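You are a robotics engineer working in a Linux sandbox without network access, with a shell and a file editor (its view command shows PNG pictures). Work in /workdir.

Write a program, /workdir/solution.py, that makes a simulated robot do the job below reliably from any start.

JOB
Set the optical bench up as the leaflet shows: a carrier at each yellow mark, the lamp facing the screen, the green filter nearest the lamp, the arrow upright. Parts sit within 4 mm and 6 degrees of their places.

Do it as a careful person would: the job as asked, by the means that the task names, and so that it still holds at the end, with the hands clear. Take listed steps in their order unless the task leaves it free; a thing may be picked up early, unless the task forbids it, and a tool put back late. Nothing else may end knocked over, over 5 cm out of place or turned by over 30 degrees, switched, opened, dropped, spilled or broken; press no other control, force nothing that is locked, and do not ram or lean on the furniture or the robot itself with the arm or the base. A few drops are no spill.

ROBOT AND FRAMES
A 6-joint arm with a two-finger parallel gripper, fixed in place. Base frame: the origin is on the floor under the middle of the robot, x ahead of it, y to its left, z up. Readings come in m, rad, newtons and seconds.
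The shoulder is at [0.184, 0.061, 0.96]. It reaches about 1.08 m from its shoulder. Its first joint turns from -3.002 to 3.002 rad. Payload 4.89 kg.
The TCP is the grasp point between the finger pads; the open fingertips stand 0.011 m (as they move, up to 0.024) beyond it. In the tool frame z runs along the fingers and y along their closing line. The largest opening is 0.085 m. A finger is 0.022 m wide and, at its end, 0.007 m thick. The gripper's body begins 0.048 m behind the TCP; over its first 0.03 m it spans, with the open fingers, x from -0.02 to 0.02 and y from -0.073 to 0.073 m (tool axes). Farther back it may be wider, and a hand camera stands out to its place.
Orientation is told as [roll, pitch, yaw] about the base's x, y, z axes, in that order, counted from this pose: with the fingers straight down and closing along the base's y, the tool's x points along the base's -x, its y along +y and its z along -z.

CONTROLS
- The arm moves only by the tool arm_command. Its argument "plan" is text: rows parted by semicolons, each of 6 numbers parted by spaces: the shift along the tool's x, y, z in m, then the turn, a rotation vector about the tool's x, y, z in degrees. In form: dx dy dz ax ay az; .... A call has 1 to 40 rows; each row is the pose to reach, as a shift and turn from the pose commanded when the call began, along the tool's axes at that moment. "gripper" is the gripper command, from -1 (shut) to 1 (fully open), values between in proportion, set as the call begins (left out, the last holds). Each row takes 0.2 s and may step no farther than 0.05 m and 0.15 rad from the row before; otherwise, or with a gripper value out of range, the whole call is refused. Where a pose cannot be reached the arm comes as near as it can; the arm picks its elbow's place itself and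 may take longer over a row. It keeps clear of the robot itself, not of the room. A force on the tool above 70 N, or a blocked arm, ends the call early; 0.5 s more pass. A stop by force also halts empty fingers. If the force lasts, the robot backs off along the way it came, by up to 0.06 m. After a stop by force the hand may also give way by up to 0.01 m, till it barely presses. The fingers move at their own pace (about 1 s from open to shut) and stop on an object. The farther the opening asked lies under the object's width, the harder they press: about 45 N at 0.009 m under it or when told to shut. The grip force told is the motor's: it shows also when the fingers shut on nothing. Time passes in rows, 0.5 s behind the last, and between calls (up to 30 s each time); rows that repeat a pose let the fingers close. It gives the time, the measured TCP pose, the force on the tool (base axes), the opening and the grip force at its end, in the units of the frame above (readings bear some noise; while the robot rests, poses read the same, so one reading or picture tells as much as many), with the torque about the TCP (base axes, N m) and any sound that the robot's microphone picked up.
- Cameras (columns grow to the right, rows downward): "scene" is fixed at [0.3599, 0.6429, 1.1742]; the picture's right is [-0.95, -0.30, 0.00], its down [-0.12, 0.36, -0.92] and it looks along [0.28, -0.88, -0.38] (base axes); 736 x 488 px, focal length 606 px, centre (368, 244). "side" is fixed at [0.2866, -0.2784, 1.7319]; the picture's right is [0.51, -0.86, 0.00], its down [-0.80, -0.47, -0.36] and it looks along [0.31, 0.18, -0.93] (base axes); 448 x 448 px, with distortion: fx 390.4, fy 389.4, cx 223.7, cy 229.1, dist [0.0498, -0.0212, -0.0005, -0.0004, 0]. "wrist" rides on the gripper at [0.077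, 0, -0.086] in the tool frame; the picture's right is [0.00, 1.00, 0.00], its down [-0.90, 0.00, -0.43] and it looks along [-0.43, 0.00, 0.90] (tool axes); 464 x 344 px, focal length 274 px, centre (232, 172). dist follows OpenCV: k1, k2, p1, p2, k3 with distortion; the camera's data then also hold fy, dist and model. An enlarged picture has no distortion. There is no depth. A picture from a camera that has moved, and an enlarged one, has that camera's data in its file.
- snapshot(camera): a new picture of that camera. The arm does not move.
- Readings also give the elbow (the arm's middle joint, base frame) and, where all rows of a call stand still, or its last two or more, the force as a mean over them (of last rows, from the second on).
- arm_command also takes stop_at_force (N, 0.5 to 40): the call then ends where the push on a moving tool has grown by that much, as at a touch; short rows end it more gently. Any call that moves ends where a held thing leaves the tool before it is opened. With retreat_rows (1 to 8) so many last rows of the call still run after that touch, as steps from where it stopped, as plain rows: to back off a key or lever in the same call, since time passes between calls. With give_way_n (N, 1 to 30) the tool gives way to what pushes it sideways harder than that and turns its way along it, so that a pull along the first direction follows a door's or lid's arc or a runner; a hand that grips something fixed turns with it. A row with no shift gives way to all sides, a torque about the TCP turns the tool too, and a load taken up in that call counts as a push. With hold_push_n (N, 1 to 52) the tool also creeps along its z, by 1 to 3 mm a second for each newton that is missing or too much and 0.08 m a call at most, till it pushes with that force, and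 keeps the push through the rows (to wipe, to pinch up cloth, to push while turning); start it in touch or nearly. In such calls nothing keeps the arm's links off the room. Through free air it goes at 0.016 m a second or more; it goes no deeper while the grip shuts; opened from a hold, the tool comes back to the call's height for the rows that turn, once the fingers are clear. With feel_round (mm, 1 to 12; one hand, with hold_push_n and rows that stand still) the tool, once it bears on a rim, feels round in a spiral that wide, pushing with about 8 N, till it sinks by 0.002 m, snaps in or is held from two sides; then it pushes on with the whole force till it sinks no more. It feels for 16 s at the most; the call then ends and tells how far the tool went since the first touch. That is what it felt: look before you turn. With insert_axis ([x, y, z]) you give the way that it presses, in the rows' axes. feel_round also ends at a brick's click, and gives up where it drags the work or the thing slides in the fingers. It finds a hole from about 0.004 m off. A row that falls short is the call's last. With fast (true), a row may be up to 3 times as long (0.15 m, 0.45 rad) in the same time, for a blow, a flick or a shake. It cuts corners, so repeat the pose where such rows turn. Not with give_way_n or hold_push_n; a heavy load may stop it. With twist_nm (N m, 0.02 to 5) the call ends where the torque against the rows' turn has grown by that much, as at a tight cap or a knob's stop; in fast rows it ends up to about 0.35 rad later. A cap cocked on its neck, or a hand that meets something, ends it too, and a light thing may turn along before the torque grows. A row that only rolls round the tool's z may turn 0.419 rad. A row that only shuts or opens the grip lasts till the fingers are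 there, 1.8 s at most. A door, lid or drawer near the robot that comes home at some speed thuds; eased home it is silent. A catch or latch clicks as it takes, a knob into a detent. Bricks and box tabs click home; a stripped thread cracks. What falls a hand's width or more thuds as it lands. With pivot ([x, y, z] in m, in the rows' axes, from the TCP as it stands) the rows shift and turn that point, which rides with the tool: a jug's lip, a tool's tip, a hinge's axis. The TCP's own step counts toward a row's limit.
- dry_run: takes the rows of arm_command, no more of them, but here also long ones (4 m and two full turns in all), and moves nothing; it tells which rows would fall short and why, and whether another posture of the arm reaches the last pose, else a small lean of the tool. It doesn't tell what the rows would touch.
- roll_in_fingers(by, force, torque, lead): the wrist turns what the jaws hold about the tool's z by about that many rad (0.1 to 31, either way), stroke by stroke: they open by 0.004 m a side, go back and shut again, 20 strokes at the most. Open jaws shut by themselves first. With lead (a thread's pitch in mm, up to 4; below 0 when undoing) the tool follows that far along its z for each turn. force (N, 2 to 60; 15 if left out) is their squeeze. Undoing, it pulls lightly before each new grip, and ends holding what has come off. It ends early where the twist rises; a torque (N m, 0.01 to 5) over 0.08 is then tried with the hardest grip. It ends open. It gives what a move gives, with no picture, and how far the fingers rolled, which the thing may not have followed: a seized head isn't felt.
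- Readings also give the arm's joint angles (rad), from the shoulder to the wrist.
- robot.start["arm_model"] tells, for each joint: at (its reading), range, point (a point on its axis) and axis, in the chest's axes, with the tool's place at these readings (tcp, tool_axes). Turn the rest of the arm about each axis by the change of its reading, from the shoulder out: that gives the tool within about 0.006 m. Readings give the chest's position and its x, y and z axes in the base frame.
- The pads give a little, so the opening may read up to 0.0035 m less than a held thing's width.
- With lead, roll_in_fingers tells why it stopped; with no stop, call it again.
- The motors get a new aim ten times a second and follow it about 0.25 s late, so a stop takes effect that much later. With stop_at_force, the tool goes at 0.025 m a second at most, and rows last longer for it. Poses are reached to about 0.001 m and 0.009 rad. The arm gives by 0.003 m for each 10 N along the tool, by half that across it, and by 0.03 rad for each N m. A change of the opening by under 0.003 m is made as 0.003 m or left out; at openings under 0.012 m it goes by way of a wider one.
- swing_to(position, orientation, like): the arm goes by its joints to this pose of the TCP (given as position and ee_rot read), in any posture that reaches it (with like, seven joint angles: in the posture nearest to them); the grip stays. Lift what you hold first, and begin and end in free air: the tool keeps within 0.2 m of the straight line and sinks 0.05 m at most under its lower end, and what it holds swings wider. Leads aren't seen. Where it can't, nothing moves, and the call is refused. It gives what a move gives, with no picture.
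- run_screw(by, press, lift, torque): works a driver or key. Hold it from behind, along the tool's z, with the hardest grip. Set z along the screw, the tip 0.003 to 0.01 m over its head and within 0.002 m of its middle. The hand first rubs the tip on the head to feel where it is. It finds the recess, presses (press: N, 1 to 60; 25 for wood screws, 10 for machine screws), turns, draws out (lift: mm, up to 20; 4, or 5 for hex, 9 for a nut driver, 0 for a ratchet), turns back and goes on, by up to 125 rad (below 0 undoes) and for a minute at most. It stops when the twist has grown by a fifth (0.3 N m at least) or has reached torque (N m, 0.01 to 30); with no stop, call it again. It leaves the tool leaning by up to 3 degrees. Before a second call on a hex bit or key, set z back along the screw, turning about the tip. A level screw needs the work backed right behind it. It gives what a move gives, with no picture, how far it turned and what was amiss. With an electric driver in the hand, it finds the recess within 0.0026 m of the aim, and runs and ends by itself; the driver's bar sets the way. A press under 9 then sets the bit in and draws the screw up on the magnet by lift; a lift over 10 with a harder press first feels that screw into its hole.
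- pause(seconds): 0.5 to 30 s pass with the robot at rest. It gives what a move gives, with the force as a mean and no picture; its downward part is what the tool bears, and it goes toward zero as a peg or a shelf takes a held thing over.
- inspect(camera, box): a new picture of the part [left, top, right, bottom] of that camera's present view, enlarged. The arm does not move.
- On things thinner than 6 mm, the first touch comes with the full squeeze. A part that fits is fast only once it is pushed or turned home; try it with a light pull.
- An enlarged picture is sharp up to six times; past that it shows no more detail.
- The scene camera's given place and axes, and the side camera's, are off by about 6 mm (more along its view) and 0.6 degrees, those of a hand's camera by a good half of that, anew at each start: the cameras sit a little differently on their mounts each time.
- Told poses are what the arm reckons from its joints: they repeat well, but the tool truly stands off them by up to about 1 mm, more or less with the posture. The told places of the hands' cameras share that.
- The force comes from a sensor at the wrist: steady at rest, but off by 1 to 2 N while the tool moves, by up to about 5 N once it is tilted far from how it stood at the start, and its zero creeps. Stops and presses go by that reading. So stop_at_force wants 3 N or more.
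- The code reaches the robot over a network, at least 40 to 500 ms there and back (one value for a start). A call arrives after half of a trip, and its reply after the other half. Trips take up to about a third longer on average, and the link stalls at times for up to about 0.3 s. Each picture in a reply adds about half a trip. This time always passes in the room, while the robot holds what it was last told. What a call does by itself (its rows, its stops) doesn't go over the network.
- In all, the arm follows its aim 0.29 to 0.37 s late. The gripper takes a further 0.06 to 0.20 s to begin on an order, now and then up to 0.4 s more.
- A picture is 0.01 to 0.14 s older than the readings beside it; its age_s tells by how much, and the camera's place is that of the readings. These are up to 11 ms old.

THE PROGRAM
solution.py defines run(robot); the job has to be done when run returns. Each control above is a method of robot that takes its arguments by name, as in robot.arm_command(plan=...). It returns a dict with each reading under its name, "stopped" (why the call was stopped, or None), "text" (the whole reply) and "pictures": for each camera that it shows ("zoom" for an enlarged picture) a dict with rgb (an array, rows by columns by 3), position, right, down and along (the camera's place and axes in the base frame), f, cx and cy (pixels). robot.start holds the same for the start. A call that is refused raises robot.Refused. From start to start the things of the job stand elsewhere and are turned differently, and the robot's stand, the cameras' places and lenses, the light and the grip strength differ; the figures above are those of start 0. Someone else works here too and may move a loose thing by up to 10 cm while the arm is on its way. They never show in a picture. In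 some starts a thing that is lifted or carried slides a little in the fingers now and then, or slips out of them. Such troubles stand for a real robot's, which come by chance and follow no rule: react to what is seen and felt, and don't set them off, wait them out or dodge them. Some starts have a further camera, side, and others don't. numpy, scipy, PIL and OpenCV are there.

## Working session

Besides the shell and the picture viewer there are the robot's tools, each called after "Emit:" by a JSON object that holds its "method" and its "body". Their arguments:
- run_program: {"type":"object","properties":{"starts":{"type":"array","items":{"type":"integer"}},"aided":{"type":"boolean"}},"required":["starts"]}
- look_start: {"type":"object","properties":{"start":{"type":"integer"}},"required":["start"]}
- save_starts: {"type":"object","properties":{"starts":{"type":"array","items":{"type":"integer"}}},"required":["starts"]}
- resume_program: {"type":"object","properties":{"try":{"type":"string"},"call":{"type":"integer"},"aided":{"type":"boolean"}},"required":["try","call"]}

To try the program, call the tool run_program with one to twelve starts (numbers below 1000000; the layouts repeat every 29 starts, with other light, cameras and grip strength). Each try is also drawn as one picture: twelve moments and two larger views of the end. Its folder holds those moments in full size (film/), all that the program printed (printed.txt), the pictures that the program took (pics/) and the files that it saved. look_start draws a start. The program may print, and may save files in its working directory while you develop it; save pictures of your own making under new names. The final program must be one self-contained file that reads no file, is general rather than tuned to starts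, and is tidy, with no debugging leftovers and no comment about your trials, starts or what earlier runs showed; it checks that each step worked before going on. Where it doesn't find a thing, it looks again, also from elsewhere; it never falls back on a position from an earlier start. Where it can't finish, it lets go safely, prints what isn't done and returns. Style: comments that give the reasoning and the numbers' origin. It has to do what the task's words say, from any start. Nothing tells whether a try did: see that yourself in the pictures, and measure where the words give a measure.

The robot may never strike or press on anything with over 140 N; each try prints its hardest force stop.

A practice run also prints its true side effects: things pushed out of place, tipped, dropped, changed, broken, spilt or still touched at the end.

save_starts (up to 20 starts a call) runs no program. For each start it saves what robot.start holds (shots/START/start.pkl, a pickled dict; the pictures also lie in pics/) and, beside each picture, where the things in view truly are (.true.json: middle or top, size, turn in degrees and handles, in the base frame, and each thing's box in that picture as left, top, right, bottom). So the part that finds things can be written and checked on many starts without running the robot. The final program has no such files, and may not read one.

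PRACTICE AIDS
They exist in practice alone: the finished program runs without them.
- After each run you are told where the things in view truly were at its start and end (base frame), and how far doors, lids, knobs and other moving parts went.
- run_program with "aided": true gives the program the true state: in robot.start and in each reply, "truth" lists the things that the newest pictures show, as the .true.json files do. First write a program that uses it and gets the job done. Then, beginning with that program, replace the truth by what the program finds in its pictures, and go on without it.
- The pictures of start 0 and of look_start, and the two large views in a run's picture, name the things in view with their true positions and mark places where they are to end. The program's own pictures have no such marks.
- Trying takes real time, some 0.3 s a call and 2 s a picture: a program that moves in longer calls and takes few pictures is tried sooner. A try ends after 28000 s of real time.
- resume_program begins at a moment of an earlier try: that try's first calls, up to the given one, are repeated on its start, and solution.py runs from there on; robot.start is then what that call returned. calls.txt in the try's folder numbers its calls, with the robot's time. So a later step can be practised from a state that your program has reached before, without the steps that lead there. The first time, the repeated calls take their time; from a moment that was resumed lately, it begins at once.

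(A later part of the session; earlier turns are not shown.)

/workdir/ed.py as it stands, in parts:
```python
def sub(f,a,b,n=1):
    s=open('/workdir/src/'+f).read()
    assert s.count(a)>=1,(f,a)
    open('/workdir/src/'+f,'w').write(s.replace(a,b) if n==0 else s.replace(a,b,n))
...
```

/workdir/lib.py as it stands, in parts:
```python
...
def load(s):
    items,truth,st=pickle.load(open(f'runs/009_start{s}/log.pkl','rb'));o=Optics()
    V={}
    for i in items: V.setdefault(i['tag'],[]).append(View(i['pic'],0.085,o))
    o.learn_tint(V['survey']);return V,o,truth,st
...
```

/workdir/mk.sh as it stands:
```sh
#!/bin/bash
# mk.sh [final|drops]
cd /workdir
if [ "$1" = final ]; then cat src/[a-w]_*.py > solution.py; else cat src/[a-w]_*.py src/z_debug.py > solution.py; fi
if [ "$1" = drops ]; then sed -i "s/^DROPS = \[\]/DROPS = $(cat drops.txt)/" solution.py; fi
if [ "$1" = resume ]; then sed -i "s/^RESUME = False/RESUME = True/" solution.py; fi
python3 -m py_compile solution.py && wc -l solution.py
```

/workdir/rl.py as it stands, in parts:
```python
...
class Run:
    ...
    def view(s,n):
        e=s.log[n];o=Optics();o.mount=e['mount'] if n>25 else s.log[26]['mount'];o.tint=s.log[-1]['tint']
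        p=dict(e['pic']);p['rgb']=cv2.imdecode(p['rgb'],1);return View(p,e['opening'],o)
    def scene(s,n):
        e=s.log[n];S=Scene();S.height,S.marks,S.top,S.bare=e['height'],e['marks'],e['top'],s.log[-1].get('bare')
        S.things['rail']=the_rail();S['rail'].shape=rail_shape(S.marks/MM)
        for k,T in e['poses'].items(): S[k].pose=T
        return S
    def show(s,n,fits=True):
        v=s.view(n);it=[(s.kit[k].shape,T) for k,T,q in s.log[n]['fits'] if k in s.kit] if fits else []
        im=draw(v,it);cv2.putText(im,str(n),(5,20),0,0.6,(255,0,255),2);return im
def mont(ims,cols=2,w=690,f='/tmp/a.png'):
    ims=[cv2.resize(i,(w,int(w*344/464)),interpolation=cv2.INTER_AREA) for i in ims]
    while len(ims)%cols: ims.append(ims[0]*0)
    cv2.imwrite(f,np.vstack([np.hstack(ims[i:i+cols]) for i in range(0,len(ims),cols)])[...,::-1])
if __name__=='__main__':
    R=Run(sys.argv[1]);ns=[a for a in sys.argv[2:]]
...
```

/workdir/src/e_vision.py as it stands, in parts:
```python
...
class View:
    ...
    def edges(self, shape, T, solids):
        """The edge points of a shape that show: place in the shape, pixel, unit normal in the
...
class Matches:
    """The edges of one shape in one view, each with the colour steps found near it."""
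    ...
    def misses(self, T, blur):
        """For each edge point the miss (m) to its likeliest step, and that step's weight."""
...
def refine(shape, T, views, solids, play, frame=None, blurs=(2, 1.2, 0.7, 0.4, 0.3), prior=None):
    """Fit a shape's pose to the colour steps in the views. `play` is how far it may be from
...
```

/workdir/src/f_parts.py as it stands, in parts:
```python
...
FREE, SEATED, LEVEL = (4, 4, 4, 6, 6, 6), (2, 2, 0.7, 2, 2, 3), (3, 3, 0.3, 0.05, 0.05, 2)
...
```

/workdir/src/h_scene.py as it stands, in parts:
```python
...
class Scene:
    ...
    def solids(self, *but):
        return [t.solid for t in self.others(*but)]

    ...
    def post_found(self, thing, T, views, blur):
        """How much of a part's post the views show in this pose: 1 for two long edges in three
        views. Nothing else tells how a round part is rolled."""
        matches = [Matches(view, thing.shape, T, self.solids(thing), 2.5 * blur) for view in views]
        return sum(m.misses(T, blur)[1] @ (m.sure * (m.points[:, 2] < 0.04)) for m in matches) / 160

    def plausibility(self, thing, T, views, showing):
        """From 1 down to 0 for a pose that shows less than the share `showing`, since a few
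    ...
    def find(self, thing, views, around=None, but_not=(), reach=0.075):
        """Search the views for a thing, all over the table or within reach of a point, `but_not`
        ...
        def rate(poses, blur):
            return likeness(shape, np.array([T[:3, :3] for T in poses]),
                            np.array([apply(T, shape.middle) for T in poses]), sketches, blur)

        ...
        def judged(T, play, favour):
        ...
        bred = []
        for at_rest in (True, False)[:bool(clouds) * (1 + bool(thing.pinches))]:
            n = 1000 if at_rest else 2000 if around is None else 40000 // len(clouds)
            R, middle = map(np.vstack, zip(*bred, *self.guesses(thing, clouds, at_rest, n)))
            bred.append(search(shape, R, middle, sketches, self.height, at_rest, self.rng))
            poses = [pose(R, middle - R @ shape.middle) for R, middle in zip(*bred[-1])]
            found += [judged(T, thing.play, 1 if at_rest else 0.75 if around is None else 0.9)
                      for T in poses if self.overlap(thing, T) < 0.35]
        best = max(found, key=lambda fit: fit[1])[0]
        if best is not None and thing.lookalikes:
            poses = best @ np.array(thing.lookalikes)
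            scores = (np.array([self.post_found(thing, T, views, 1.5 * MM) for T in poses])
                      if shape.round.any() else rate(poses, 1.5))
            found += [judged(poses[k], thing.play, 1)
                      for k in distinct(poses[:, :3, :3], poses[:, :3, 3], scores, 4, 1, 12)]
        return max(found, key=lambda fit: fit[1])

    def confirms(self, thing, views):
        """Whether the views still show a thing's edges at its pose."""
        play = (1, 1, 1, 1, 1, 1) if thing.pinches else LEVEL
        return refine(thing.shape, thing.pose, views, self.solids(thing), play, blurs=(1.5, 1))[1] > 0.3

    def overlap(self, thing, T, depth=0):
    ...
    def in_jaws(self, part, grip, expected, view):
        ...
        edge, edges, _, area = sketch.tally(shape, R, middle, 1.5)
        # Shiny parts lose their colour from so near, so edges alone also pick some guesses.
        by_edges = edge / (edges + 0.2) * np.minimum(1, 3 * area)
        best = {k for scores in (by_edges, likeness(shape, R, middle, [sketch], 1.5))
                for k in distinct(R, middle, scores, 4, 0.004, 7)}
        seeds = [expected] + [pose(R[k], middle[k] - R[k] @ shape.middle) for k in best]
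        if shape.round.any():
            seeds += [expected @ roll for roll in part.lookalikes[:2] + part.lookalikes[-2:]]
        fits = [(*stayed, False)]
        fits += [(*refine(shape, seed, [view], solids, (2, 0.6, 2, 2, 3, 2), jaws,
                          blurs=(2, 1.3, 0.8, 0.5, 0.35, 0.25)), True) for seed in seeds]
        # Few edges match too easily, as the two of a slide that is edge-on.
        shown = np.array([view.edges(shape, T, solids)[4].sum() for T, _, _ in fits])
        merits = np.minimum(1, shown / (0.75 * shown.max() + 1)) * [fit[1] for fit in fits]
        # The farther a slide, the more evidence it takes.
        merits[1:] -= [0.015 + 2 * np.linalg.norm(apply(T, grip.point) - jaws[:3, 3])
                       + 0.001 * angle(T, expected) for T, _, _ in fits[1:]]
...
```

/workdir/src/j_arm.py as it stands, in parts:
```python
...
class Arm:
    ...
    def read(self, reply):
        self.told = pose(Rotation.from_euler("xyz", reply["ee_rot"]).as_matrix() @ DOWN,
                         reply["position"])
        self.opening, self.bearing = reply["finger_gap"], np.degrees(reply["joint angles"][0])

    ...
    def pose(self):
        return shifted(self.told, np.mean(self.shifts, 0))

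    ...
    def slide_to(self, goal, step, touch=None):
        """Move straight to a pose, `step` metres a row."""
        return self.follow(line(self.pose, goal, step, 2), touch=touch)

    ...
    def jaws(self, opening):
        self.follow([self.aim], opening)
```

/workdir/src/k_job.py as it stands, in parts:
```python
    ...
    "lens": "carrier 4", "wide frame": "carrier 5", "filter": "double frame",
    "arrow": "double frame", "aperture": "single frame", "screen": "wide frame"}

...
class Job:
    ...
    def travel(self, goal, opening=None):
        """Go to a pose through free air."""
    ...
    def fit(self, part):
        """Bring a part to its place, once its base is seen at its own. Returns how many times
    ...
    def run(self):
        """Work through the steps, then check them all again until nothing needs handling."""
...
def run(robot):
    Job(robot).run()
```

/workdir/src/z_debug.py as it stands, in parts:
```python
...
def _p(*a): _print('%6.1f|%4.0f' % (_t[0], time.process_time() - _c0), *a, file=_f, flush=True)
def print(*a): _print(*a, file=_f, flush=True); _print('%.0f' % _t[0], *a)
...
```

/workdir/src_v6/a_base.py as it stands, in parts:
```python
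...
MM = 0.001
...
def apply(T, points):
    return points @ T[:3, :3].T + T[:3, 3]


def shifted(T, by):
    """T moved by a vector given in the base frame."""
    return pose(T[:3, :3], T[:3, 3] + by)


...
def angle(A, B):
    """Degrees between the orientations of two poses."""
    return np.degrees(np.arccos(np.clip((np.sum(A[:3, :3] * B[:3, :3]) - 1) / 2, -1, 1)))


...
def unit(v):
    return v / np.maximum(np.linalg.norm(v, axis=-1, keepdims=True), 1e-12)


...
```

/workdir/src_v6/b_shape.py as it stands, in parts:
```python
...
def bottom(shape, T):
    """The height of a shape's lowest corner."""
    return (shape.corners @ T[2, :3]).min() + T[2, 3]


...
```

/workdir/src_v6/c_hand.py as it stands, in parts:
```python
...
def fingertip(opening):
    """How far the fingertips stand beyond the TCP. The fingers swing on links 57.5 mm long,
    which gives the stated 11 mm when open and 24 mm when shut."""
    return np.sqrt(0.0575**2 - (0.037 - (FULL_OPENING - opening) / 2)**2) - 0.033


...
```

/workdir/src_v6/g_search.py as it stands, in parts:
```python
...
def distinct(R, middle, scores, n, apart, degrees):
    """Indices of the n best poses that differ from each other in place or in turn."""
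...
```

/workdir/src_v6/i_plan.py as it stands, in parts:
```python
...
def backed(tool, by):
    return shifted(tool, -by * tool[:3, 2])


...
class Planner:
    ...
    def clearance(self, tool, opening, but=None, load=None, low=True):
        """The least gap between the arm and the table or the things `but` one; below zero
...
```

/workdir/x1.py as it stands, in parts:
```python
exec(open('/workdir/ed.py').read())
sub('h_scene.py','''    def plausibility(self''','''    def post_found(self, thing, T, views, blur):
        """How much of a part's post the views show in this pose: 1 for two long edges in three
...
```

View /tmp/a.png

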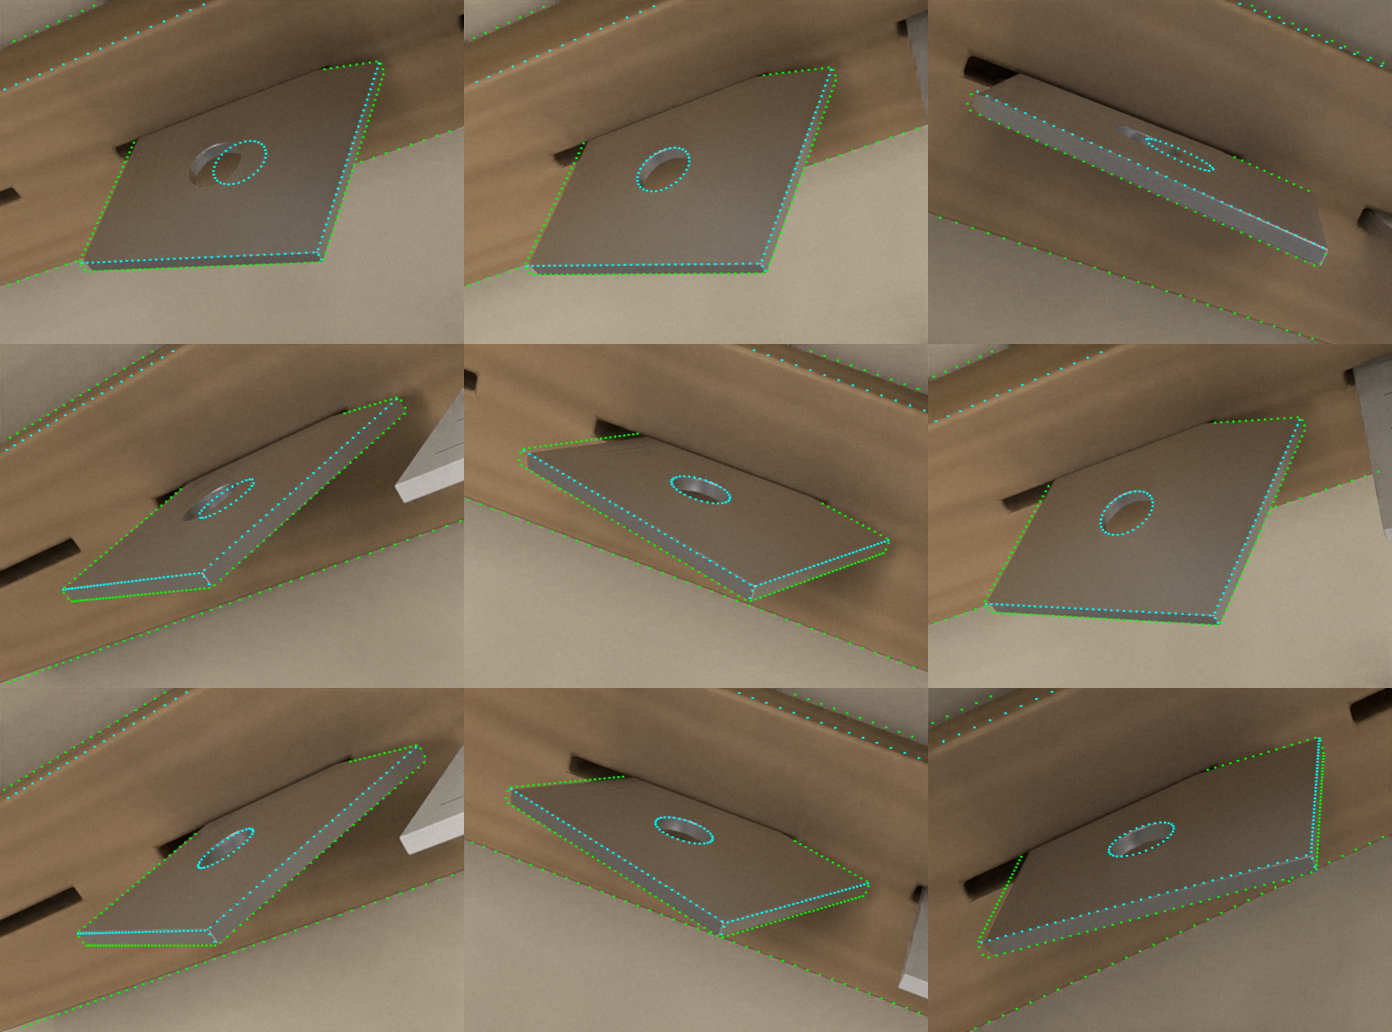

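```bash
cd /workdir && export OMP_NUM_THREADS=1 && cat > t31.py <<'EOF'
exec(open('rl.py').read().split("if __name__")[0])
R=Run('022_start647');ims=[]
for n in 287,321,344,491:
    S=R.scene(n);t=S['aperture'];V=[R.view(k) for k in range(n-2,n+1)]
    T,s=S.find(t,V,t.middle)
    for U in T,T@t.lookalikes[1]:
        U,q=refine(t.shape,U,V,S.solids(t),FREE,blurs=(2,1.3,.8,.5))
        M=[Matches(v,t.shape,U,S.solids(t),1.5*MM) for v in V]
        print(n,'%.0f'%np.degrees(np.arccos(U[2,2])),'%.2f q %.2f pl %.2f'%(s,q,S.plausibility(t,U,V,.25)),[(round(m.misses(U,.5*MM)[1]@(m.sure==.5),1),int((m.sure==.5).sum())) for m in M],bottom(t.shape,U)-S.height,flush=True)
EOF
python3 t31.py;  awk -F'|' '$1>1200 && $1<1700 || !/\|/' runs/022_start641/log.txt | grep -av "mis \|== \|carrier\|lens\|lamp" | cut -c1-150 | head -90; awk -F'|' '$1>400 && $1<560' runs/022_start645/log.txt | cut -c1-150
```

```text
287 109 0.45 q 0.68 pl 1.00 [(np.float64(0.7), 32), (np.float64(1.2), 32), (np.float64(25.8), 26)] 0.0025115416191360262
287 71 0.45 q 0.74 pl 1.00 [(np.float64(22.7), 32), (np.float64(20.1), 32), (np.float64(25.8), 26)] 0.0025157037948567718
321 111 0.39 q 0.60 pl 1.00 [(np.float64(0.8), 32), (np.float64(6.5), 28), (np.float64(9.3), 28)] 0.002616454905710275
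321 69 0.39 q 0.66 pl 1.00 [(np.float64(22.1), 32), (np.float64(15.5), 28), (np.float64(21.9), 28)] 0.0026242688818857163
344 111 0.48 q 0.67 pl 1.00 [(np.float64(22.7), 26), (np.float64(2.2), 28), (np.float64(1.1), 32)] 0.0026152789325171177
344 69 0.48 q 0.72 pl 1.00 [(np.float64(23.2), 26), (np.float64(18.9), 28), (np.float64(21.6), 32)] 0.0026151474278520714
491 66 0.49 q 0.70 pl 1.00 [(np.float64(19.0), 32), (np.float64(18.9), 32), (np.float64(21.3), 24)] 0.0021609854737904
491 114 0.49 q 0.66 pl 1.00 [(np.float64(0.9), 32), (np.float64(2.0), 32), (np.float64(21.0), 24)] 0.0021474366519422805
1200.3| 316    SOUND ['heard: thud']
filter: the arm was stopped on its way
1203.2| 316    jaws 41.0 -> 40.8 0N [0.4, 0.7, 0.7]
1259.9| 329   find filter v231 0.19 ([0.7783, -0.3848, 0.7753], 110)
1259.9| 339   find filter v231 0.20 ([0.7783, -0.3848, 0.7753], 70)
1290.2| 343   find filter v234 0.28 ([0.7781, -0.3847, 0.7756], 70)
1290.2| 343    fit filter v234 q 0.73 d [-0.1 -0.1  0.1] [ 0.   0.2 -0.2]
1303.9| 344   find double frame v237 0.74 ([0.6531, -0.0194, 0.8234], 0)
1303.9| 344    fit double frame v237 q 0.80 d [-0.  0. -0.] [ 0.  0. -0.]
1303.9| 388   plan 10.3 rank 6.0 w 3 lean 25 45 room 0.008 0.008 direct +8
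1335.9| 388    jaws 19.0 -> 19.0 0N [0.6, 0.2, -0.2]
1340.5| 388    fit filter v238 q 0.75 d [ 0.2  0.2 -0.1] [-0.   0.1 -0. ]
1343.8| 388    fit filter v239 q 0.64 d [-0.1 -0.1  0.1] [-0.  0.  0.]
1343.8| 388    settle [-0.4  0.4 -0.1] [-0.1  0.  -0.2]
1345.7| 388    jaws -6.0 -> 2.7 32N [1.2, 0.2, 1.4]
1353.5| 389    held v240 q 0.67 [ 8.  -0.3 16.1] [  0.1 -14.    0.7] SLID 16.1 14.0
1360.4| 389    held v241 q 0.71 [ 7.9 -0.4 16.1] [ -0.1 -14.    0.6] 
1360.4| 389    fit double frame v241 q 0.77 d [ 0.1 -0.3  0. ] [-0.   0.   0.3]
1363.0| 390    held v242 q 0.72 [ 8.3 -0.4 16.1] [ -0.2 -14.1   0.6] 
1363.0| 390    fit double frame v242 q 0.78 d [0.1 0.2 0. ] [-0.   0.  -0.3]
1372.0| 390    settle [-0.1 -0.2 -0.2] [-0.   0.   0.1]
1374.5| 390    STOP stopped in row 9: F [2.5, 0.6, 3.5] []
1374.5| 391    held v243 q 0.73 [ 8.2 -0.4 16. ] [ -0.2 -14.1   0.5] 
1377.4| 391    held v244 q 0.70 [ 7.9 -0.4 16. ] [ -0.1 -14.1   0.6] 
1377.4| 391    fit double frame v244 q 0.79 d [-0.4  0.   0.1] [-0.1 -0.   0.5]
1384.5| 391    settle [-0.2 -0.1  0.1] [-0.2  0.1  0.2]
1386.8| 391    STOP stopped in row 8: F [1.6, 1.4, 2.8] []
1386.8| 392    held v245 q 0.73 [ 8.3 -0.4 15.7] [ -0.2 -14.    0.6] 
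1389.8| 392    held v246 q 0.73 [ 7.6 -0.4 16. ] [ -0.1 -13.9   0.6] 
1389.8| 392    fit double frame v246 q 0.79 d [-0.4 -0.3  0. ] [-0.1 -0.  -0.3]
1398.7| 392    settle [ 0.2 -0.5  0.2] [ 0.   0.2 -0.1]
1401.2| 392    STOP stopped in row 9: F [1.0, 0.2, 1.2] []
1401.2| 393    held v247 q 0.75 [ 8.  -0.4 16.1] [ -0.3 -14.    0.5] 
1404.1| 393    held v248 q 0.72 [ 8.1 -0.5 16.1] [ -0.2 -14.1   0.6] 
1404.1| 393    fit double frame v248 q 0.80 d [-0.2 -0.1  0. ] [ 0.1 -0.   0.1]
1413.0| 393    settle [ 0.  -0.2  0.5] [0.3 0.1 0.3]
1415.4| 393    STOP stopped in row 9: F [2.0, 1.8, 2.2] []
1415.4| 394    held v249 q 0.73 [ 8.2 -0.4 16. ] [ -0.3 -14.1   0.6] 
1418.2| 394    held v250 q 0.72 [ 7.9 -0.5 16.1] [ -0.2 -14.1   0.6] 
1418.2| 394    fit double frame v250 q 0.79 d [-0.2 -0.3  0. ] [ 0.  -0.   0.1]
1423.8| 394    settle [-0.5  0.2  0.2] [-0.   0.  -0.1]
1426.2| 394    STOP stopped in row 9: F [2.1, 1.1, 2.4] []
1426.2| 395    held v251 q 0.75 [ 8.1 -0.4 16.2] [ -0.2 -14.1   0.5] 
1429.2| 395    held v252 q 0.72 [ 8.2 -0.4 16. ] [ -0.1 -14.1   0.6] 
1429.2| 395    fit double frame v252 q 0.80 d [ 0.4  0.3 -0. ] [-0.   0.1 -0.1]
1431.7| 395    settle [-0.1 -0.1 -0.1] [0.4 0.1 0.3]
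1434.2| 396    STOP stopped in row 9: F [1.8, 0.9, 2.8] []
1434.2| 396    held v253 q 0.73 [ 7.9 -0.4 15.9] [ -0.3 -14.    0.6] 
1437.2| 397    held v254 q 0.72 [ 8.3 -0.4 16.1] [ -0.1 -14.    0.6] 
1437.2| 397    fit double frame v254 q 0.79 d [-0.2 -0.2  0. ] [ 0.  -0.  -0.1]
1439.6| 397    settle [ 0.3 -0.   0. ] [ 0.2 -0.  -0.2]
1442.2| 397    STOP stopped in row 10: F [2.4, 1.5, 2.6] []
1442.2| 397    held v255 q 0.74 [ 8.2 -0.4 16. ] [ -0.3 -14.1   0.5] 
1445.1| 398    held v256 q 0.75 [ 7.4 -0.5 16.1] [ -0.3 -13.7   0.5] SLID 0.9 0.5
1445.1| 398    fit double frame v256 q 0.78 d [ 0.1 -0.1  0. ] [-0.   0.  -0.2]
1452.4| 398    settle [0.  0.2 0.2] [-0.1 -0.2  0.1]
1454.8| 398    STOP stopped in row 9: F [1.8, 1.2, 2.7] []
1454.8| 398    held v257 q 0.75 [ 7.2 -0.5 16.2] [ -0.4 -13.7   0.5] 
1457.8| 399    held v258 q 0.71 [ 7.2 -0.5 16.4] [ -0.3 -13.7   0.5] 
1457.8| 399    fit double frame v258 q 0.77 d [ 0.1 -0.1 -0. ] [ 0.   0.  -0.1]
1466.7| 399    settle [-0.5  0.2 -0.4] [-0.2  0.   0. ]
1469.0| 399    STOP stopped in row 8: F [1.5, 0.3, 3.0] []
1469.0| 399    held v259 q 0.75 [ 7.2 -0.5 16. ] [ -0.4 -13.7   0.5] 
1472.0| 400    held v260 q 0.72 [ 7.4 -0.5 16.2] [ -0.3 -13.7   0.6] 
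1472.0| 400    fit double frame v260 q 0.80 d [-0.2 -0.2  0. ] [-0.1  0.  -0.4]
1480.8| 400    settle [-0.2  0.2  0.5] [-0.2 -0.   0.4]
1483.3| 400    STOP stopped in row 9: F [1.9, 1.2, 3.3] []
1483.3| 401    held v261 q 0.76 [ 6.8 -0.6 15.8] [ -0.7 -13.2   0.5] SLID 0.4 0.8
1486.3| 401    held v262 q 0.71 [ 7.1 -0.5 15.8] [ -0.6 -13.1   0.5] 
1486.3| 401    fit double frame v262 q 0.81 d [ 0.  0. -0.] [ 0.  -0.   0.3]
1495.1| 401    settle [0.3 0.2 0.3] [0.3 0.1 0.2]
1497.8| 401    STOP stopped in row 10: F [2.4, 0.7, 3.2] []
1497.8| 402    held v263 q 0.77 [ 6.9 -0.5 15.8] [ -0.7 -13.1   0.6] 
filter: the filter does not go in
1500.9| 402    jaws -6.0 -> 2.7 32N [1.7, 0.6, 1.7]
1508.0| 403    held v264 q 0.79 [ 6.9 -0.5 15.6] [ -1. -13.   1.] 
1511.0| 403    STOP stopped in row 8: F [0.8, 0.0, 1.8] []
1512.2| 403    jaws 13.0 -> 12.9 0N [0.8, 0.4, 1.3]
1522.3| 406   find filter v267 0.65 ([0.7759, -0.3621, 0.7819], 90)
1522.3| 406    fit filter v267 q 0.83 d [-0.  0. -0.] [0.1 0.  0. ]
1584.8| 410   find filter v284 0.64 ([0.7761, -0.3624, 0.7821], 90)
1584.8| 410    fit filter v284 q 0.82 d [ 0.  -0.  -0.2] [-0.1 -0.1 -0. ]
1596.2| 411   find double frame v287 0.77 ([0.6521, -0.0198, 0.8235], 0)
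1596.2| 411    fit double frame v287 q 0.83 d [-0.  0. -0.] [ 0. -0. -0.]
1596.2| 460   plan 6.0 rank 6.0 w 3 lean 0 0 room 0.008 0.008 VIA [718.  310.4 765.2] [ 126.6    1.2 -127.2]
1628.3| 460    jaws 19.0 -> 19.0 0N [-0.2, -0.9, 0.1]
1633.1| 460    fit filter v288 q 0.85 d [-0.1 -0.1  0. ] [ 0.  -0.  -0.1]
1636.2| 460    fit filter v289 q 0.82 d [ 0. -0.  0.] [ 0.  -0.3 -0.1]
1636.2| 460    settle [ 0.3 -0.1  0.5] [ 0.3 -0.2 -0.3]
1638.1| 460    jaws -6.0 -> 2.7 32N [1.1, -0.1, 1.4]
 408.2| 165   find carrier 1 v84 0.72 ([0.6492, 0.0695, 0.7848], 0)
 408.2| 165    fit carrier 1 v84 q 0.87 d [-0. -0.  0.] [ 0.  -0.1 -0. ]
 408.2| 165   mis 0.23 [-0.  -0.7  0.4] [0.3 0.2 0.3]
 408.2| 176   plan 3.9 rank 2.7 w 10 lean 2 2 room 0.004 0.008 VIA [ 528.8 -453.5  745.6] [ 77.7 -42.1  99.7]
 422.5| 177    jaws 18.0 -> 18.0 0N [-0.1, 0.1, 1.0]
 427.8| 177    fit lamp v85 q 0.84 d [ 0.  -0.   0.1] [0.1 0.  0. ]
 430.7| 177    fit lamp v86 q 0.87 d [-0.1  0.1  0. ] [ 0. -0.  0.]
 430.7| 177    settle [ 0.2 -0.   0.2] [ 0.   0.3 -0.2]
 432.2| 177    jaws 1.0 -> 10.1 23N [0.8, 0.6, -0.2]
 439.8| 178    held v87 q 0.33 [17.  -0.1  4.5] [-0.1 -6.   0.6] SLID 16.2 5.9
 441.9| 178    jaws 1.0 -> 10.1 23N [0.7, -0.4, -1.2]
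 443.9| 178 DROP lamp 6 7 [801.6 -85.  770.3] [-67.2 -52.3 -90.4]
 447.8| 178    jaws 1.0 -> 0.0 16N [0.7, 0.2, -0.4]
 498.3| 202   find lamp v104 0.43 ([0.8166, -0.0423, 0.7585], 80)
 498.3| 213   find lamp v104 0.48 ([0.8166, -0.0423, 0.7585], 81)
 536.6| 216   find lamp v107 0.71 ([0.8167, -0.042, 0.7589], 80)
 536.6| 216    fit lamp v107 q 0.82 d [0.  0.1 0.1] [ 0.1 -0.   0. ]
 536.6| 216 == carrier 1
 548.5| 217   find carrier 1 v110 0.70 ([0.6491, 0.0695, 0.7846], 0)
 548.5| 217    fit carrier 1 v110 q 0.87 d [-0. -0.  0.] [-0.1  0.  -0. ]
 548.5| 217   mis 0.23 [ 0.1 -0.8  0.3] [ 0.1 -0.2  0. ]
 548.5| 227   plan 3.4 rank 3.3 w 10 lean 3 8 room 0.008 0.008 VIA [652.2 290.2 745.6] [  2.1 -75.    0. ]
```

```bash
cd /workdir && export OMP_NUM_THREADS=1 && cat > t35.py <<'EOF'
exec(open('rl.py').read().split("if __name__")[0])
ims=[]
for d,n in [('022_start641',239),('022_start641',240),('022_start641',242),('022_start641',243),('022_start641',264),('022_start641',290),('022_start645',85),('022_start645',86),('022_start645',87)]:
    ims.append(Run(d).show(n))
mont(ims,3,464)
EOF
python3 t35.py;  awk -F'|' '$1>1636 && $1<1800' runs/022_start641/log.txt | grep -av "mis \|== \|carrier\|lens\|lamp" | cut -c1-150 | head -40;awk -F'|' '$1>548 && $1<700' runs/022_start645/log.txt | grep -av "mis \|== \|carrier" | cut -c1-150
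```

```text
1636.2| 460    fit filter v289 q 0.82 d [ 0. -0.  0.] [ 0.  -0.3 -0.1]
1636.2| 460    settle [ 0.3 -0.1  0.5] [ 0.3 -0.2 -0.3]
1638.1| 460    jaws -6.0 -> 2.7 32N [1.1, -0.1, 1.4]
1645.1| 461    held v290 q 0.86 [-0.4 -0.4 -0.2] [-0.3  0.4  0.4] 
1654.6| 461    held v291 q 0.84 [-0.3 -0.3 -0.3] [-0.   0.2  0.1] 
1660.8| 461    jaws 19.0 -> 18.7 0N [0.6, 0.0, 1.6]
1673.2| 465   find filter v294 0.32 ([0.6911, 0.3107, 0.7654], 90)
1673.2| 465    fit filter v294 q 0.71 d [ 0.1 -0.   0. ] [-0.  -0.  -0.1]
1688.2| 466   find double frame v297 0.74 ([0.6519, -0.0198, 0.8233], 0)
1688.2| 466    fit double frame v297 q 0.80 d [-0.  0. -0.] [0. 0. 0.]
1688.2| 507   plan 11.5 rank 6.0 w 3 lean 45 45 room 0.008 0.008 direct +8
1720.3| 507    jaws 19.0 -> 19.0 0N [-0.1, -0.7, 0.0]
1725.7| 507    fit filter v298 q 0.91 d [-0.1 -0.2 -0.1] [0. 0. 0.]
1728.8| 507    fit filter v299 q 0.90 d [-0.  -0.1 -0.1] [ 0.1 -0.   0. ]
1728.8| 507    settle [-0.2  0.6  0.4] [ 0.4  0.  -0.1]
1730.7| 507    jaws -6.0 -> 2.7 32N [-0.2, -0.8, -0.2]
1738.3| 507    held v300 q 0.76 [ 0.1 -0.4 -0.5] [-0.4 -0.   0.3] 
1745.3| 508    held v301 q 0.85 [-0.  -0.7 -0.4] [-0.8 -0.1  0.5] SLID 0.2 0.4
1745.3| 508    fit double frame v301 q 0.79 d [ 0.2 -0.2 -0. ] [ 0.1  0.  -0.2]
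1748.0| 509    held v302 q 0.82 [-0.5 -0.8  0.3] [-0.8  2.5  0.5] SLID 0.6 2.7
1748.0| 509    fit double frame v302 q 0.79 d [ 0.1  0.  -0. ] [-0.2 -0.   0.1]
1756.9| 509    settle [-0.1  0.1  0.2] [ 0.1 -0.2 -0.1]
1761.9| 509    in, short 7.0 [-0.2, 1.2, 3.9]
1763.1| 509    jaws 19.0 -> 18.7 0N [0.9, 0.6, 2.8]
1774.3| 510   find filter v305 0.54 ([0.6541, -0.0108, 0.8523], 0)
1774.3| 510    fit filter v305 q 0.82 d [ 0.  0. -0.] [ 0.1 -0.   0. ]
1783.4| 511   find arrow v308 0.61 ([0.7651, -0.1181, 0.7717], 1)
1783.4| 511    fit arrow v308 q 0.85 d [-0.   0.   0.1] [-0.1  0.  -0. ]
1793.7| 512   find double frame v311 0.79 ([0.6535, -0.0199, 0.8232], 0)
1793.7| 512    fit double frame v311 q 0.83 d [-0. -0. -0.] [0. 0. 0.]
1793.7| 516   plan 1.9 rank 1.8 w 50 lean 1 0 room 0.008 0.008 direct +0
 548.5| 227   plan 3.4 rank 3.3 w 10 lean 3 8 room 0.008 0.008 VIA [652.2 290.2 745.6] [  2.1 -75.    0. ]
 561.1| 227    jaws 26.0 -> 25.9 0N [-1.5, 0.6, -0.2]
 566.6| 227    fit lamp v111 q 0.83 d [ 0.1 -0.2 -0.2] [0.1 0.1 0. ]
 569.7| 227    fit lamp v112 q 0.84 d [-0.1  0.1  0. ] [ 0.1 -0.1  0. ]
 569.7| 227    settle [ 0.1 -0.   0.4] [ 0.1 -0.3 -0. ]
 571.2| 227    jaws 1.0 -> 10.1 23N [0.2, 0.3, 0.0]
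 578.8| 229    held v113 q 0.87 [-0.2 -0.1 -0.4] [0.1 0.4 0.2] 
 586.0| 230    held v114 q 0.88 [-0.2 -0.1 -0.4] [0.  0.5 0.2] 
 591.3| 230    STOP stopped in row 16: F [-0.1, 0.0, 0.7] []
 592.6| 230    jaws 26.0 -> 26.5 0N [-0.1, 0.2, -0.1]
 603.1| 233   find lamp v117 0.70 ([0.6106, 0.2904, 0.7566], 74)
 603.1| 233    fit lamp v117 q 0.79 d [ 0. -0.  0.] [-0.  0.  0.]
 615.7| 235   plan 2.7 rank 0.0 w 62 lean 37 38 room 0.008 0.008 direct +0
 618.2| 235    jaws 78.0 -> 78.5 0N [1.5, 0.7, 0.0]
 625.9| 235    fit lamp v121 q 0.83 d [0.2 0.1 0.1] [0.  0.1 0.1]
 629.0| 235    fit lamp v122 q 0.81 d [-0.3  0.1  0.1] [0.1 0.1 0. ]
 629.0| 235    settle [-0.3  0.2  0.3] [-0.1  0.4 -0.2]
 630.4| 235    jaws 53.0 -> 61.9 18N [0.7, 0.9, 1.2]
 637.9| 237    held v123 q 0.87 [ 0.7 -0.2 -0. ] [-0.2 -0.1  0.1] 
 646.4| 238    held v124 q 0.74 [ 0.6 -0.2 -0. ] [-0.2  0.3  0.1] 
 649.6| 239    held v125 q 0.74 [ 0.6 -0.2 -0. ] [-0.2 -0.   0.2] 
 649.6| 239    settle [0.1 0.5 0.1] [-0.2 -0.1  0.1]
 655.6| 239    in, short 0.1 [0.4, 2.1, 3.1]
 656.9| 239    jaws 78.0 -> 78.5 0N [0.9, 1.6, 1.1]
 666.6| 243   find lamp v128 0.89 ([0.6486, 0.0672, 0.8284], 2)
 666.6| 243    fit lamp v128 q 0.87 d [-0.1  0.  -0. ] [ 0.   0.1 -0. ]
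 681.5| 244   find double frame v131 0.70 ([0.4969, -0.1268, 0.7547], 90)
 681.5| 244    fit double frame v131 q 0.78 d [-0. -0. -0.] [-0.1  0.  -0.1]
 692.3| 251   plan 5.6 rank 1.8 w 59 lean 45 45 room 0.008 0.008 direct +0
```

View /tmp/a.png

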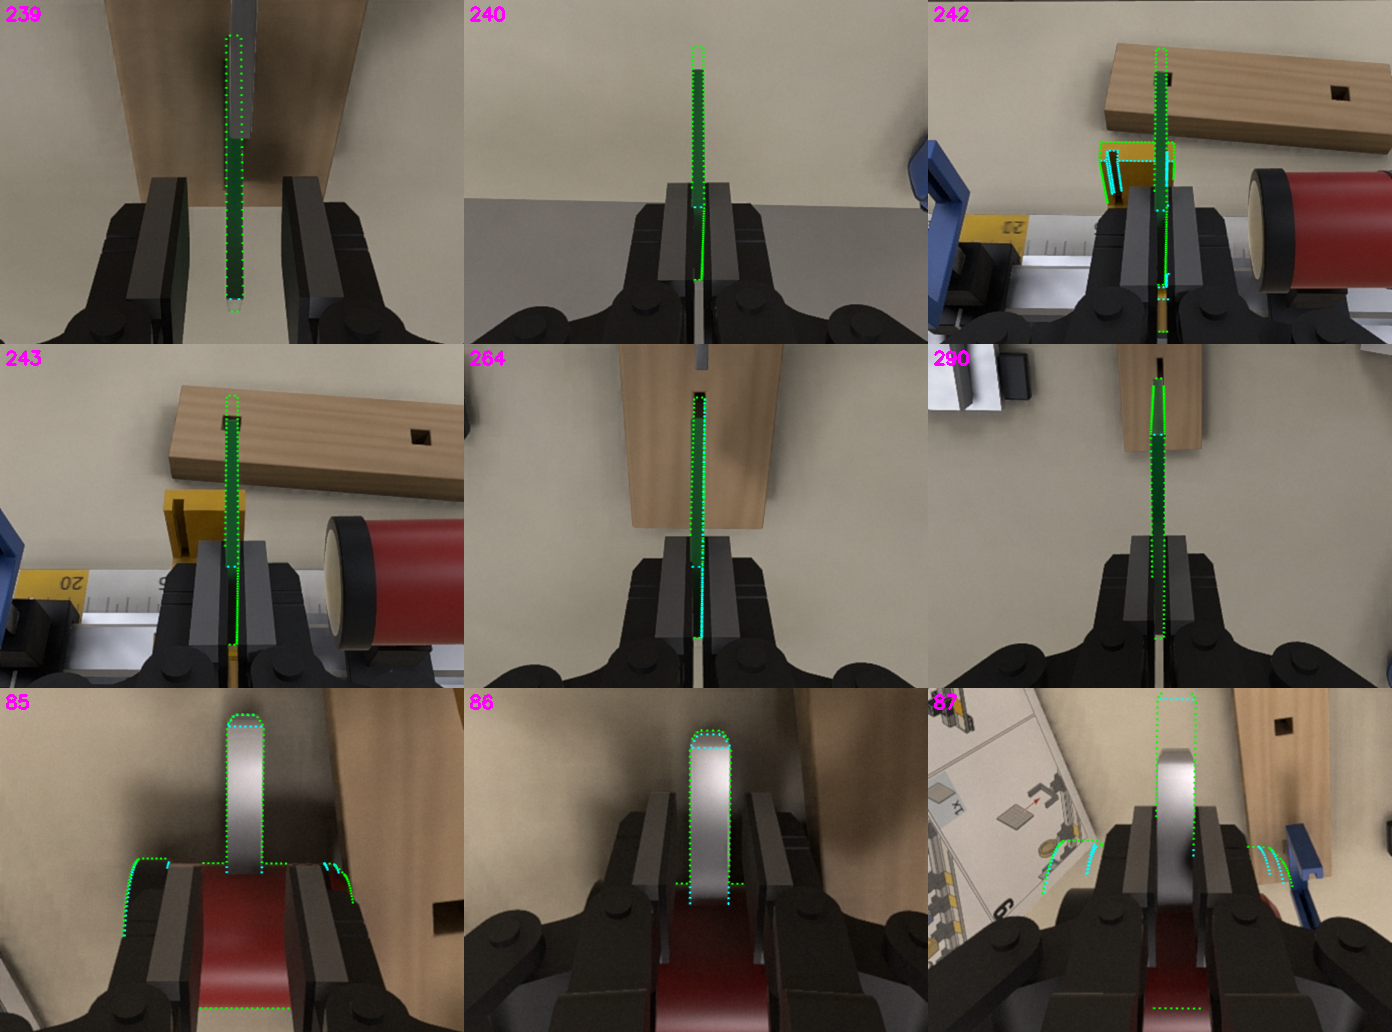

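```bash
cd /workdir && export OMP_NUM_THREADS=1 && cat > /tmp/e1.py <<'EOF'
exec(open('/workdir/ed.py').read())
s=open('/workdir/src/h_scene.py').read()
i=s.index("        fits = [(*stayed, False)]")
s=s[:i]+'''
        def shown(T):
            return view.edges(shape, T, solids)[4].sum() + 1

        def merit(fit):
            """The farther a slide, the more evidence it takes; and so it does if far fewer
            edges would show after it, since a few match too easily."""
            T, quality = fit
            moved = np.linalg.norm(apply(T, grip.point) - jaws[:3, 3])
            return (quality * min(1, shown(T) / (0.75 * shown(expected)))
                    - 0.015 - 2 * moved - 0.001 * angle(T, expected))

        other = max((refine(shape, seed, [view], solids, (2, 0.6, 2, 2, 3, 2), jaws,
                            blurs=(2, 1.3, 0.8, 0.5, 0.35, 0.25)) for seed in seeds), key=merit)
        return (*other, True) if merit(other) > stayed[1] else (*stayed, False)
'''
open('/workdir/src/h_scene.py','w').write(s)
sub('h_scene.py','''        best = max(found, key=lambda fit: fit[1])[0]
        if best is not None and thing.lookalikes:
            poses = best @ np.array(thing.lookalikes)
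            scores = (np.array([self.post_found(thing, T, views, 1.5 * MM) for T in poses])
                      if shape.round.any() else rate(poses, 1.5))
            found += [judged(poses[k], thing.play, 1)
                      for k in distinct(poses[:, :3, :3], poses[:, :3, 3], scores, 4, 1, 12)]
        return max(found, key=lambda fit: fit[1])
''','''        best = max(found, key=lambda fit: fit[1])
        # A lookalike that wins is likely to lie truer, which gives its own lookalikes a chance.
        for _ in range(2 if best[0] is not None and thing.lookalikes else 0):
            poses = best[0] @ np.array(thing.lookalikes)
            scores = (np.array([self.post_found(thing, T, views, 1.5 * MM) for T in poses])
                      if shape.round.any() else rate(poses, 1.5))
            other = max((judged(poses[k], thing.play, 1)
                         for k in distinct(poses[:, :3, :3], poses[:, :3, 3], scores, 4, 1, 12)),
                        key=lambda fit: fit[1])
            if other[1] <= best[1]:
                break
            best = other
        return best
''')
EOF
python3 /tmp/e1.py; python3 t31.py | awk 'NR%2==1' | cut -c1-30; (python3 t36.py plates 020_start623 020_start613 > /tmp/o1.txt 2>&1 &); timeout 560 python3 t36.py all 022_start641 022_start645 | cut -c1-150; cat /tmp/o1.txt
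```

```text
287 71 0.49 q 0.74 pl 1.00 [(n
321 69 0.43 q 0.66 pl 1.00 [(n
344 69 0.50 q 0.72 pl 1.00 [(n
491 66 0.49 q 0.70 pl 1.00 [(n
022_start641 240 filter old q 0.67 SLID 16.1 14.0 | new q 0.76 False from expected 0.3 0.1 diff 23.5
022_start641 241 filter old q 0.71 None | new q 0.79 True from expected 0.7 1.1 diff 23.2
022_start641 242 filter old q 0.72 None | new q 0.80 True from expected 0.7 0.8 diff 23.4
022_start641 243 filter old q 0.73 None | new q 0.77 False from expected 0.3 0.0 diff 23.4
022_start641 244 filter old q 0.70 None | new q 0.77 True from expected 0.6 1.2 diff 23.3
022_start641 245 filter old q 0.73 None | new q 0.77 False from expected 0.3 0.0 diff 23.2
022_start641 246 filter old q 0.73 None | new q 0.78 True from expected 0.6 1.1 diff 23.2
022_start641 247 filter old q 0.75 None | new q 0.79 True from expected 0.6 1.1 diff 23.6
022_start641 248 filter old q 0.72 None | new q 0.75 False from expected 0.3 0.1 diff 23.6
022_start641 249 filter old q 0.73 None | new q 0.82 True from expected 0.7 0.8 diff 23.5
022_start641 250 filter old q 0.72 None | new q 0.79 True from expected 0.7 0.8 diff 23.3
022_start641 251 filter old q 0.75 None | new q 0.79 True from expected 0.8 0.9 diff 23.6
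022_start641 252 filter old q 0.72 None | new q 0.78 True from expected 0.6 1.1 diff 23.2
022_start641 253 filter old q 0.73 None | new q 0.78 True from expected 0.6 1.0 diff 23.2
022_start641 254 filter old q 0.72 None | new q 0.80 True from expected 0.7 0.8 diff 23.3
022_start641 255 filter old q 0.74 None | new q 0.79 True from expected 0.6 0.6 diff 23.5
022_start641 256 filter old q 0.75 SLID 0.9 0.5 | new q 0.79 True from expected 0.7 1.1 diff 23.1
022_start641 257 filter old q 0.75 None | new q 0.80 True from expected 0.7 1.2 diff 23.6
022_start641 258 filter old q 0.71 None | new q 0.79 True from expected 0.7 0.8 diff 23.3
022_start641 259 filter old q 0.75 None | new q 0.77 False from expected 0.2 0.0 diff 23.4
022_start641 260 filter old q 0.72 None | new q 0.78 True from expected 0.7 1.1 diff 23.1
022_start641 261 filter old q 0.76 SLID 0.4 0.8 | new q 0.78 False from expected 0.3 0.1 diff 23.0
022_start641 262 filter old q 0.71 None | new q 0.78 True from expected 0.8 1.5 diff 23.5
022_start641 263 filter old q 0.77 None | new q 0.82 True from expected 0.7 1.2 diff 22.8
022_start641 264 filter old q 0.79 None | new q 0.82 True from expected 12.3 3.2 diff 10.5
022_start641 302 filter old q 0.82 SLID 0.6 2.7 | new q 0.83 True from expected 0.6 0.9 diff 3.2
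022_start641 314 arrow old q 0.80 SLID 1.9 2.3 | new q 0.82 True from expected 0.4 1.6 diff 2.2
022_start641 315 arrow old q 0.78 None | new q 0.81 True from expected 0.4 1.7 diff 1.5
022_start641 316 arrow old q 0.78 None | new q 0.80 True from expected 0.5 1.6 diff 2.0
022_start641 85 views
022_start645 87 lamp old q 0.33 SLID 16.2 5.9 | new q 0.70 True from expected 0.7 1.2 diff 18.8
022_start645 49 views
020_start623 445 filter old q 0.82 SLID 1.0 2.1 | new q 0.82 True from expected 2.2 1.9 diff 2.0
020_start623 455 filter old q 0.85 SLID 1.3 2.7 | new q 0.74 False from expected 0.3 0.4 diff 2.9
020_start623 456 filter old q 0.82 None | new q 0.75 False from expected 0.4 0.5 diff 2.5
020_start623 485 aperture old q 0.87 SLID 21.0 35.8 | new q 0.72 False from expected 0.4 0.8 diff 44.6
020_start623 486 aperture old q 0.84 SLID 0.7 0.2 | new q 0.72 True from expected 0.9 0.7 diff 45.1
020_start623 487 aperture old q 0.86 None | new q 0.72 True from expected 1.1 0.6 diff 44.9
020_start623 800 aperture old q 0.89 SLID 0.7 1.7 | new q 0.86 False from expected 0.1 0.1 diff 1.7
020_start623 829 aperture old q 0.87 SLID 4.7 15.9 | new q 0.69 False from expected 0.5 0.5 diff 16.5
020_start623 893 aperture old q 0.85 None | new q 0.86 True from expected 2.0 2.6 diff 1.6
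020_start623 22 views
020_start613 427 filter old q 0.89 SLID 13.9 21.5 | new q 0.74 False from expected 0.8 0.4 diff 26.9
020_start613 428 filter old q 0.84 None | new q 0.76 False from expected 0.8 0.4 diff 27.0
020_start613 429 filter old q 0.85 None | new q 0.69 False from expected 0.8 0.3 diff 27.2
020_start613 430 filter old q 0.88 None | new q 0.77 False from expected 0.8 0.4 diff 26.8
020_start613 14 views
```

```bash
cd /workdir && export OMP_NUM_THREADS=1 && cat res.py; tail -5 runs/019_start595/log.txt; cat > x3.py <<'EOF'
c=S['carrier 5'];d=-unit(S['rail'].pose[:3,0]*[1,1,0])
z=unit(d*0.5-Z*0.866);best=None
for s in (1,-1):
    y=s*np.cross(Z,d);R=np.column_stack([np.cross(y,z),y,z])
    tip=c.pose[:3,3]+0.026*Z-0.035*d
    T=pose(R,tip-fingertip(0)*z);g=j.planner.clearance(T,0)
    _p('clear',g)
    if best is None or g>best[0]: best=g,T
T=best[1]
j.travel(backed(T,0.06),0);arm.slide_to(T,0.005,5)
arm.slide_to(shifted(T,0.027*d),0.001,12)
arm.slide_to(T,0.005);arm.slide_to(backed(T,0.06),0.005)
j.get_bearings=lambda:None
j.run()
EOF
n=$(python3 -c "
import pickle;print(len(pickle.load(open('runs/019_start595/log.pkl','rb')))-2)"); echo $n; python3 res.py 019_start595 $n x3.py; ./mk.sh resume
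```

```text
# res.py run view code-file  -> writes resume.json, prints the call number
import sys,json
d,n=sys.argv[1],int(sys.argv[2]);code=open(sys.argv[3]).read() if sys.argv[3].endswith('.py') else sys.argv[3]
json.dump([d,n,code],open('/workdir/resume.json','w'))
calls=[l.split() for l in open(f'/workdir/runs/{d}/calls.txt')]
print('call',[c for c in calls if c[-1]=='inspect'][n-1])
1323.2| 270 == screen
1333.9| 271   find screen v246 0.60 ([0.6589, -0.3442, 0.8548], 0)
1333.9| 271    fit screen v246 q 0.73 d [ 0.1 -0.  -0.1] [-0.  0. -0.]
1333.9| 271   mis 0.18 [ 0.5  0.3 -0.2] [-0.   0.1  0. ]
1337.5| 271 END
245
call ['578', '1331.0', 's', 'inspect']
2417 solution.py
```

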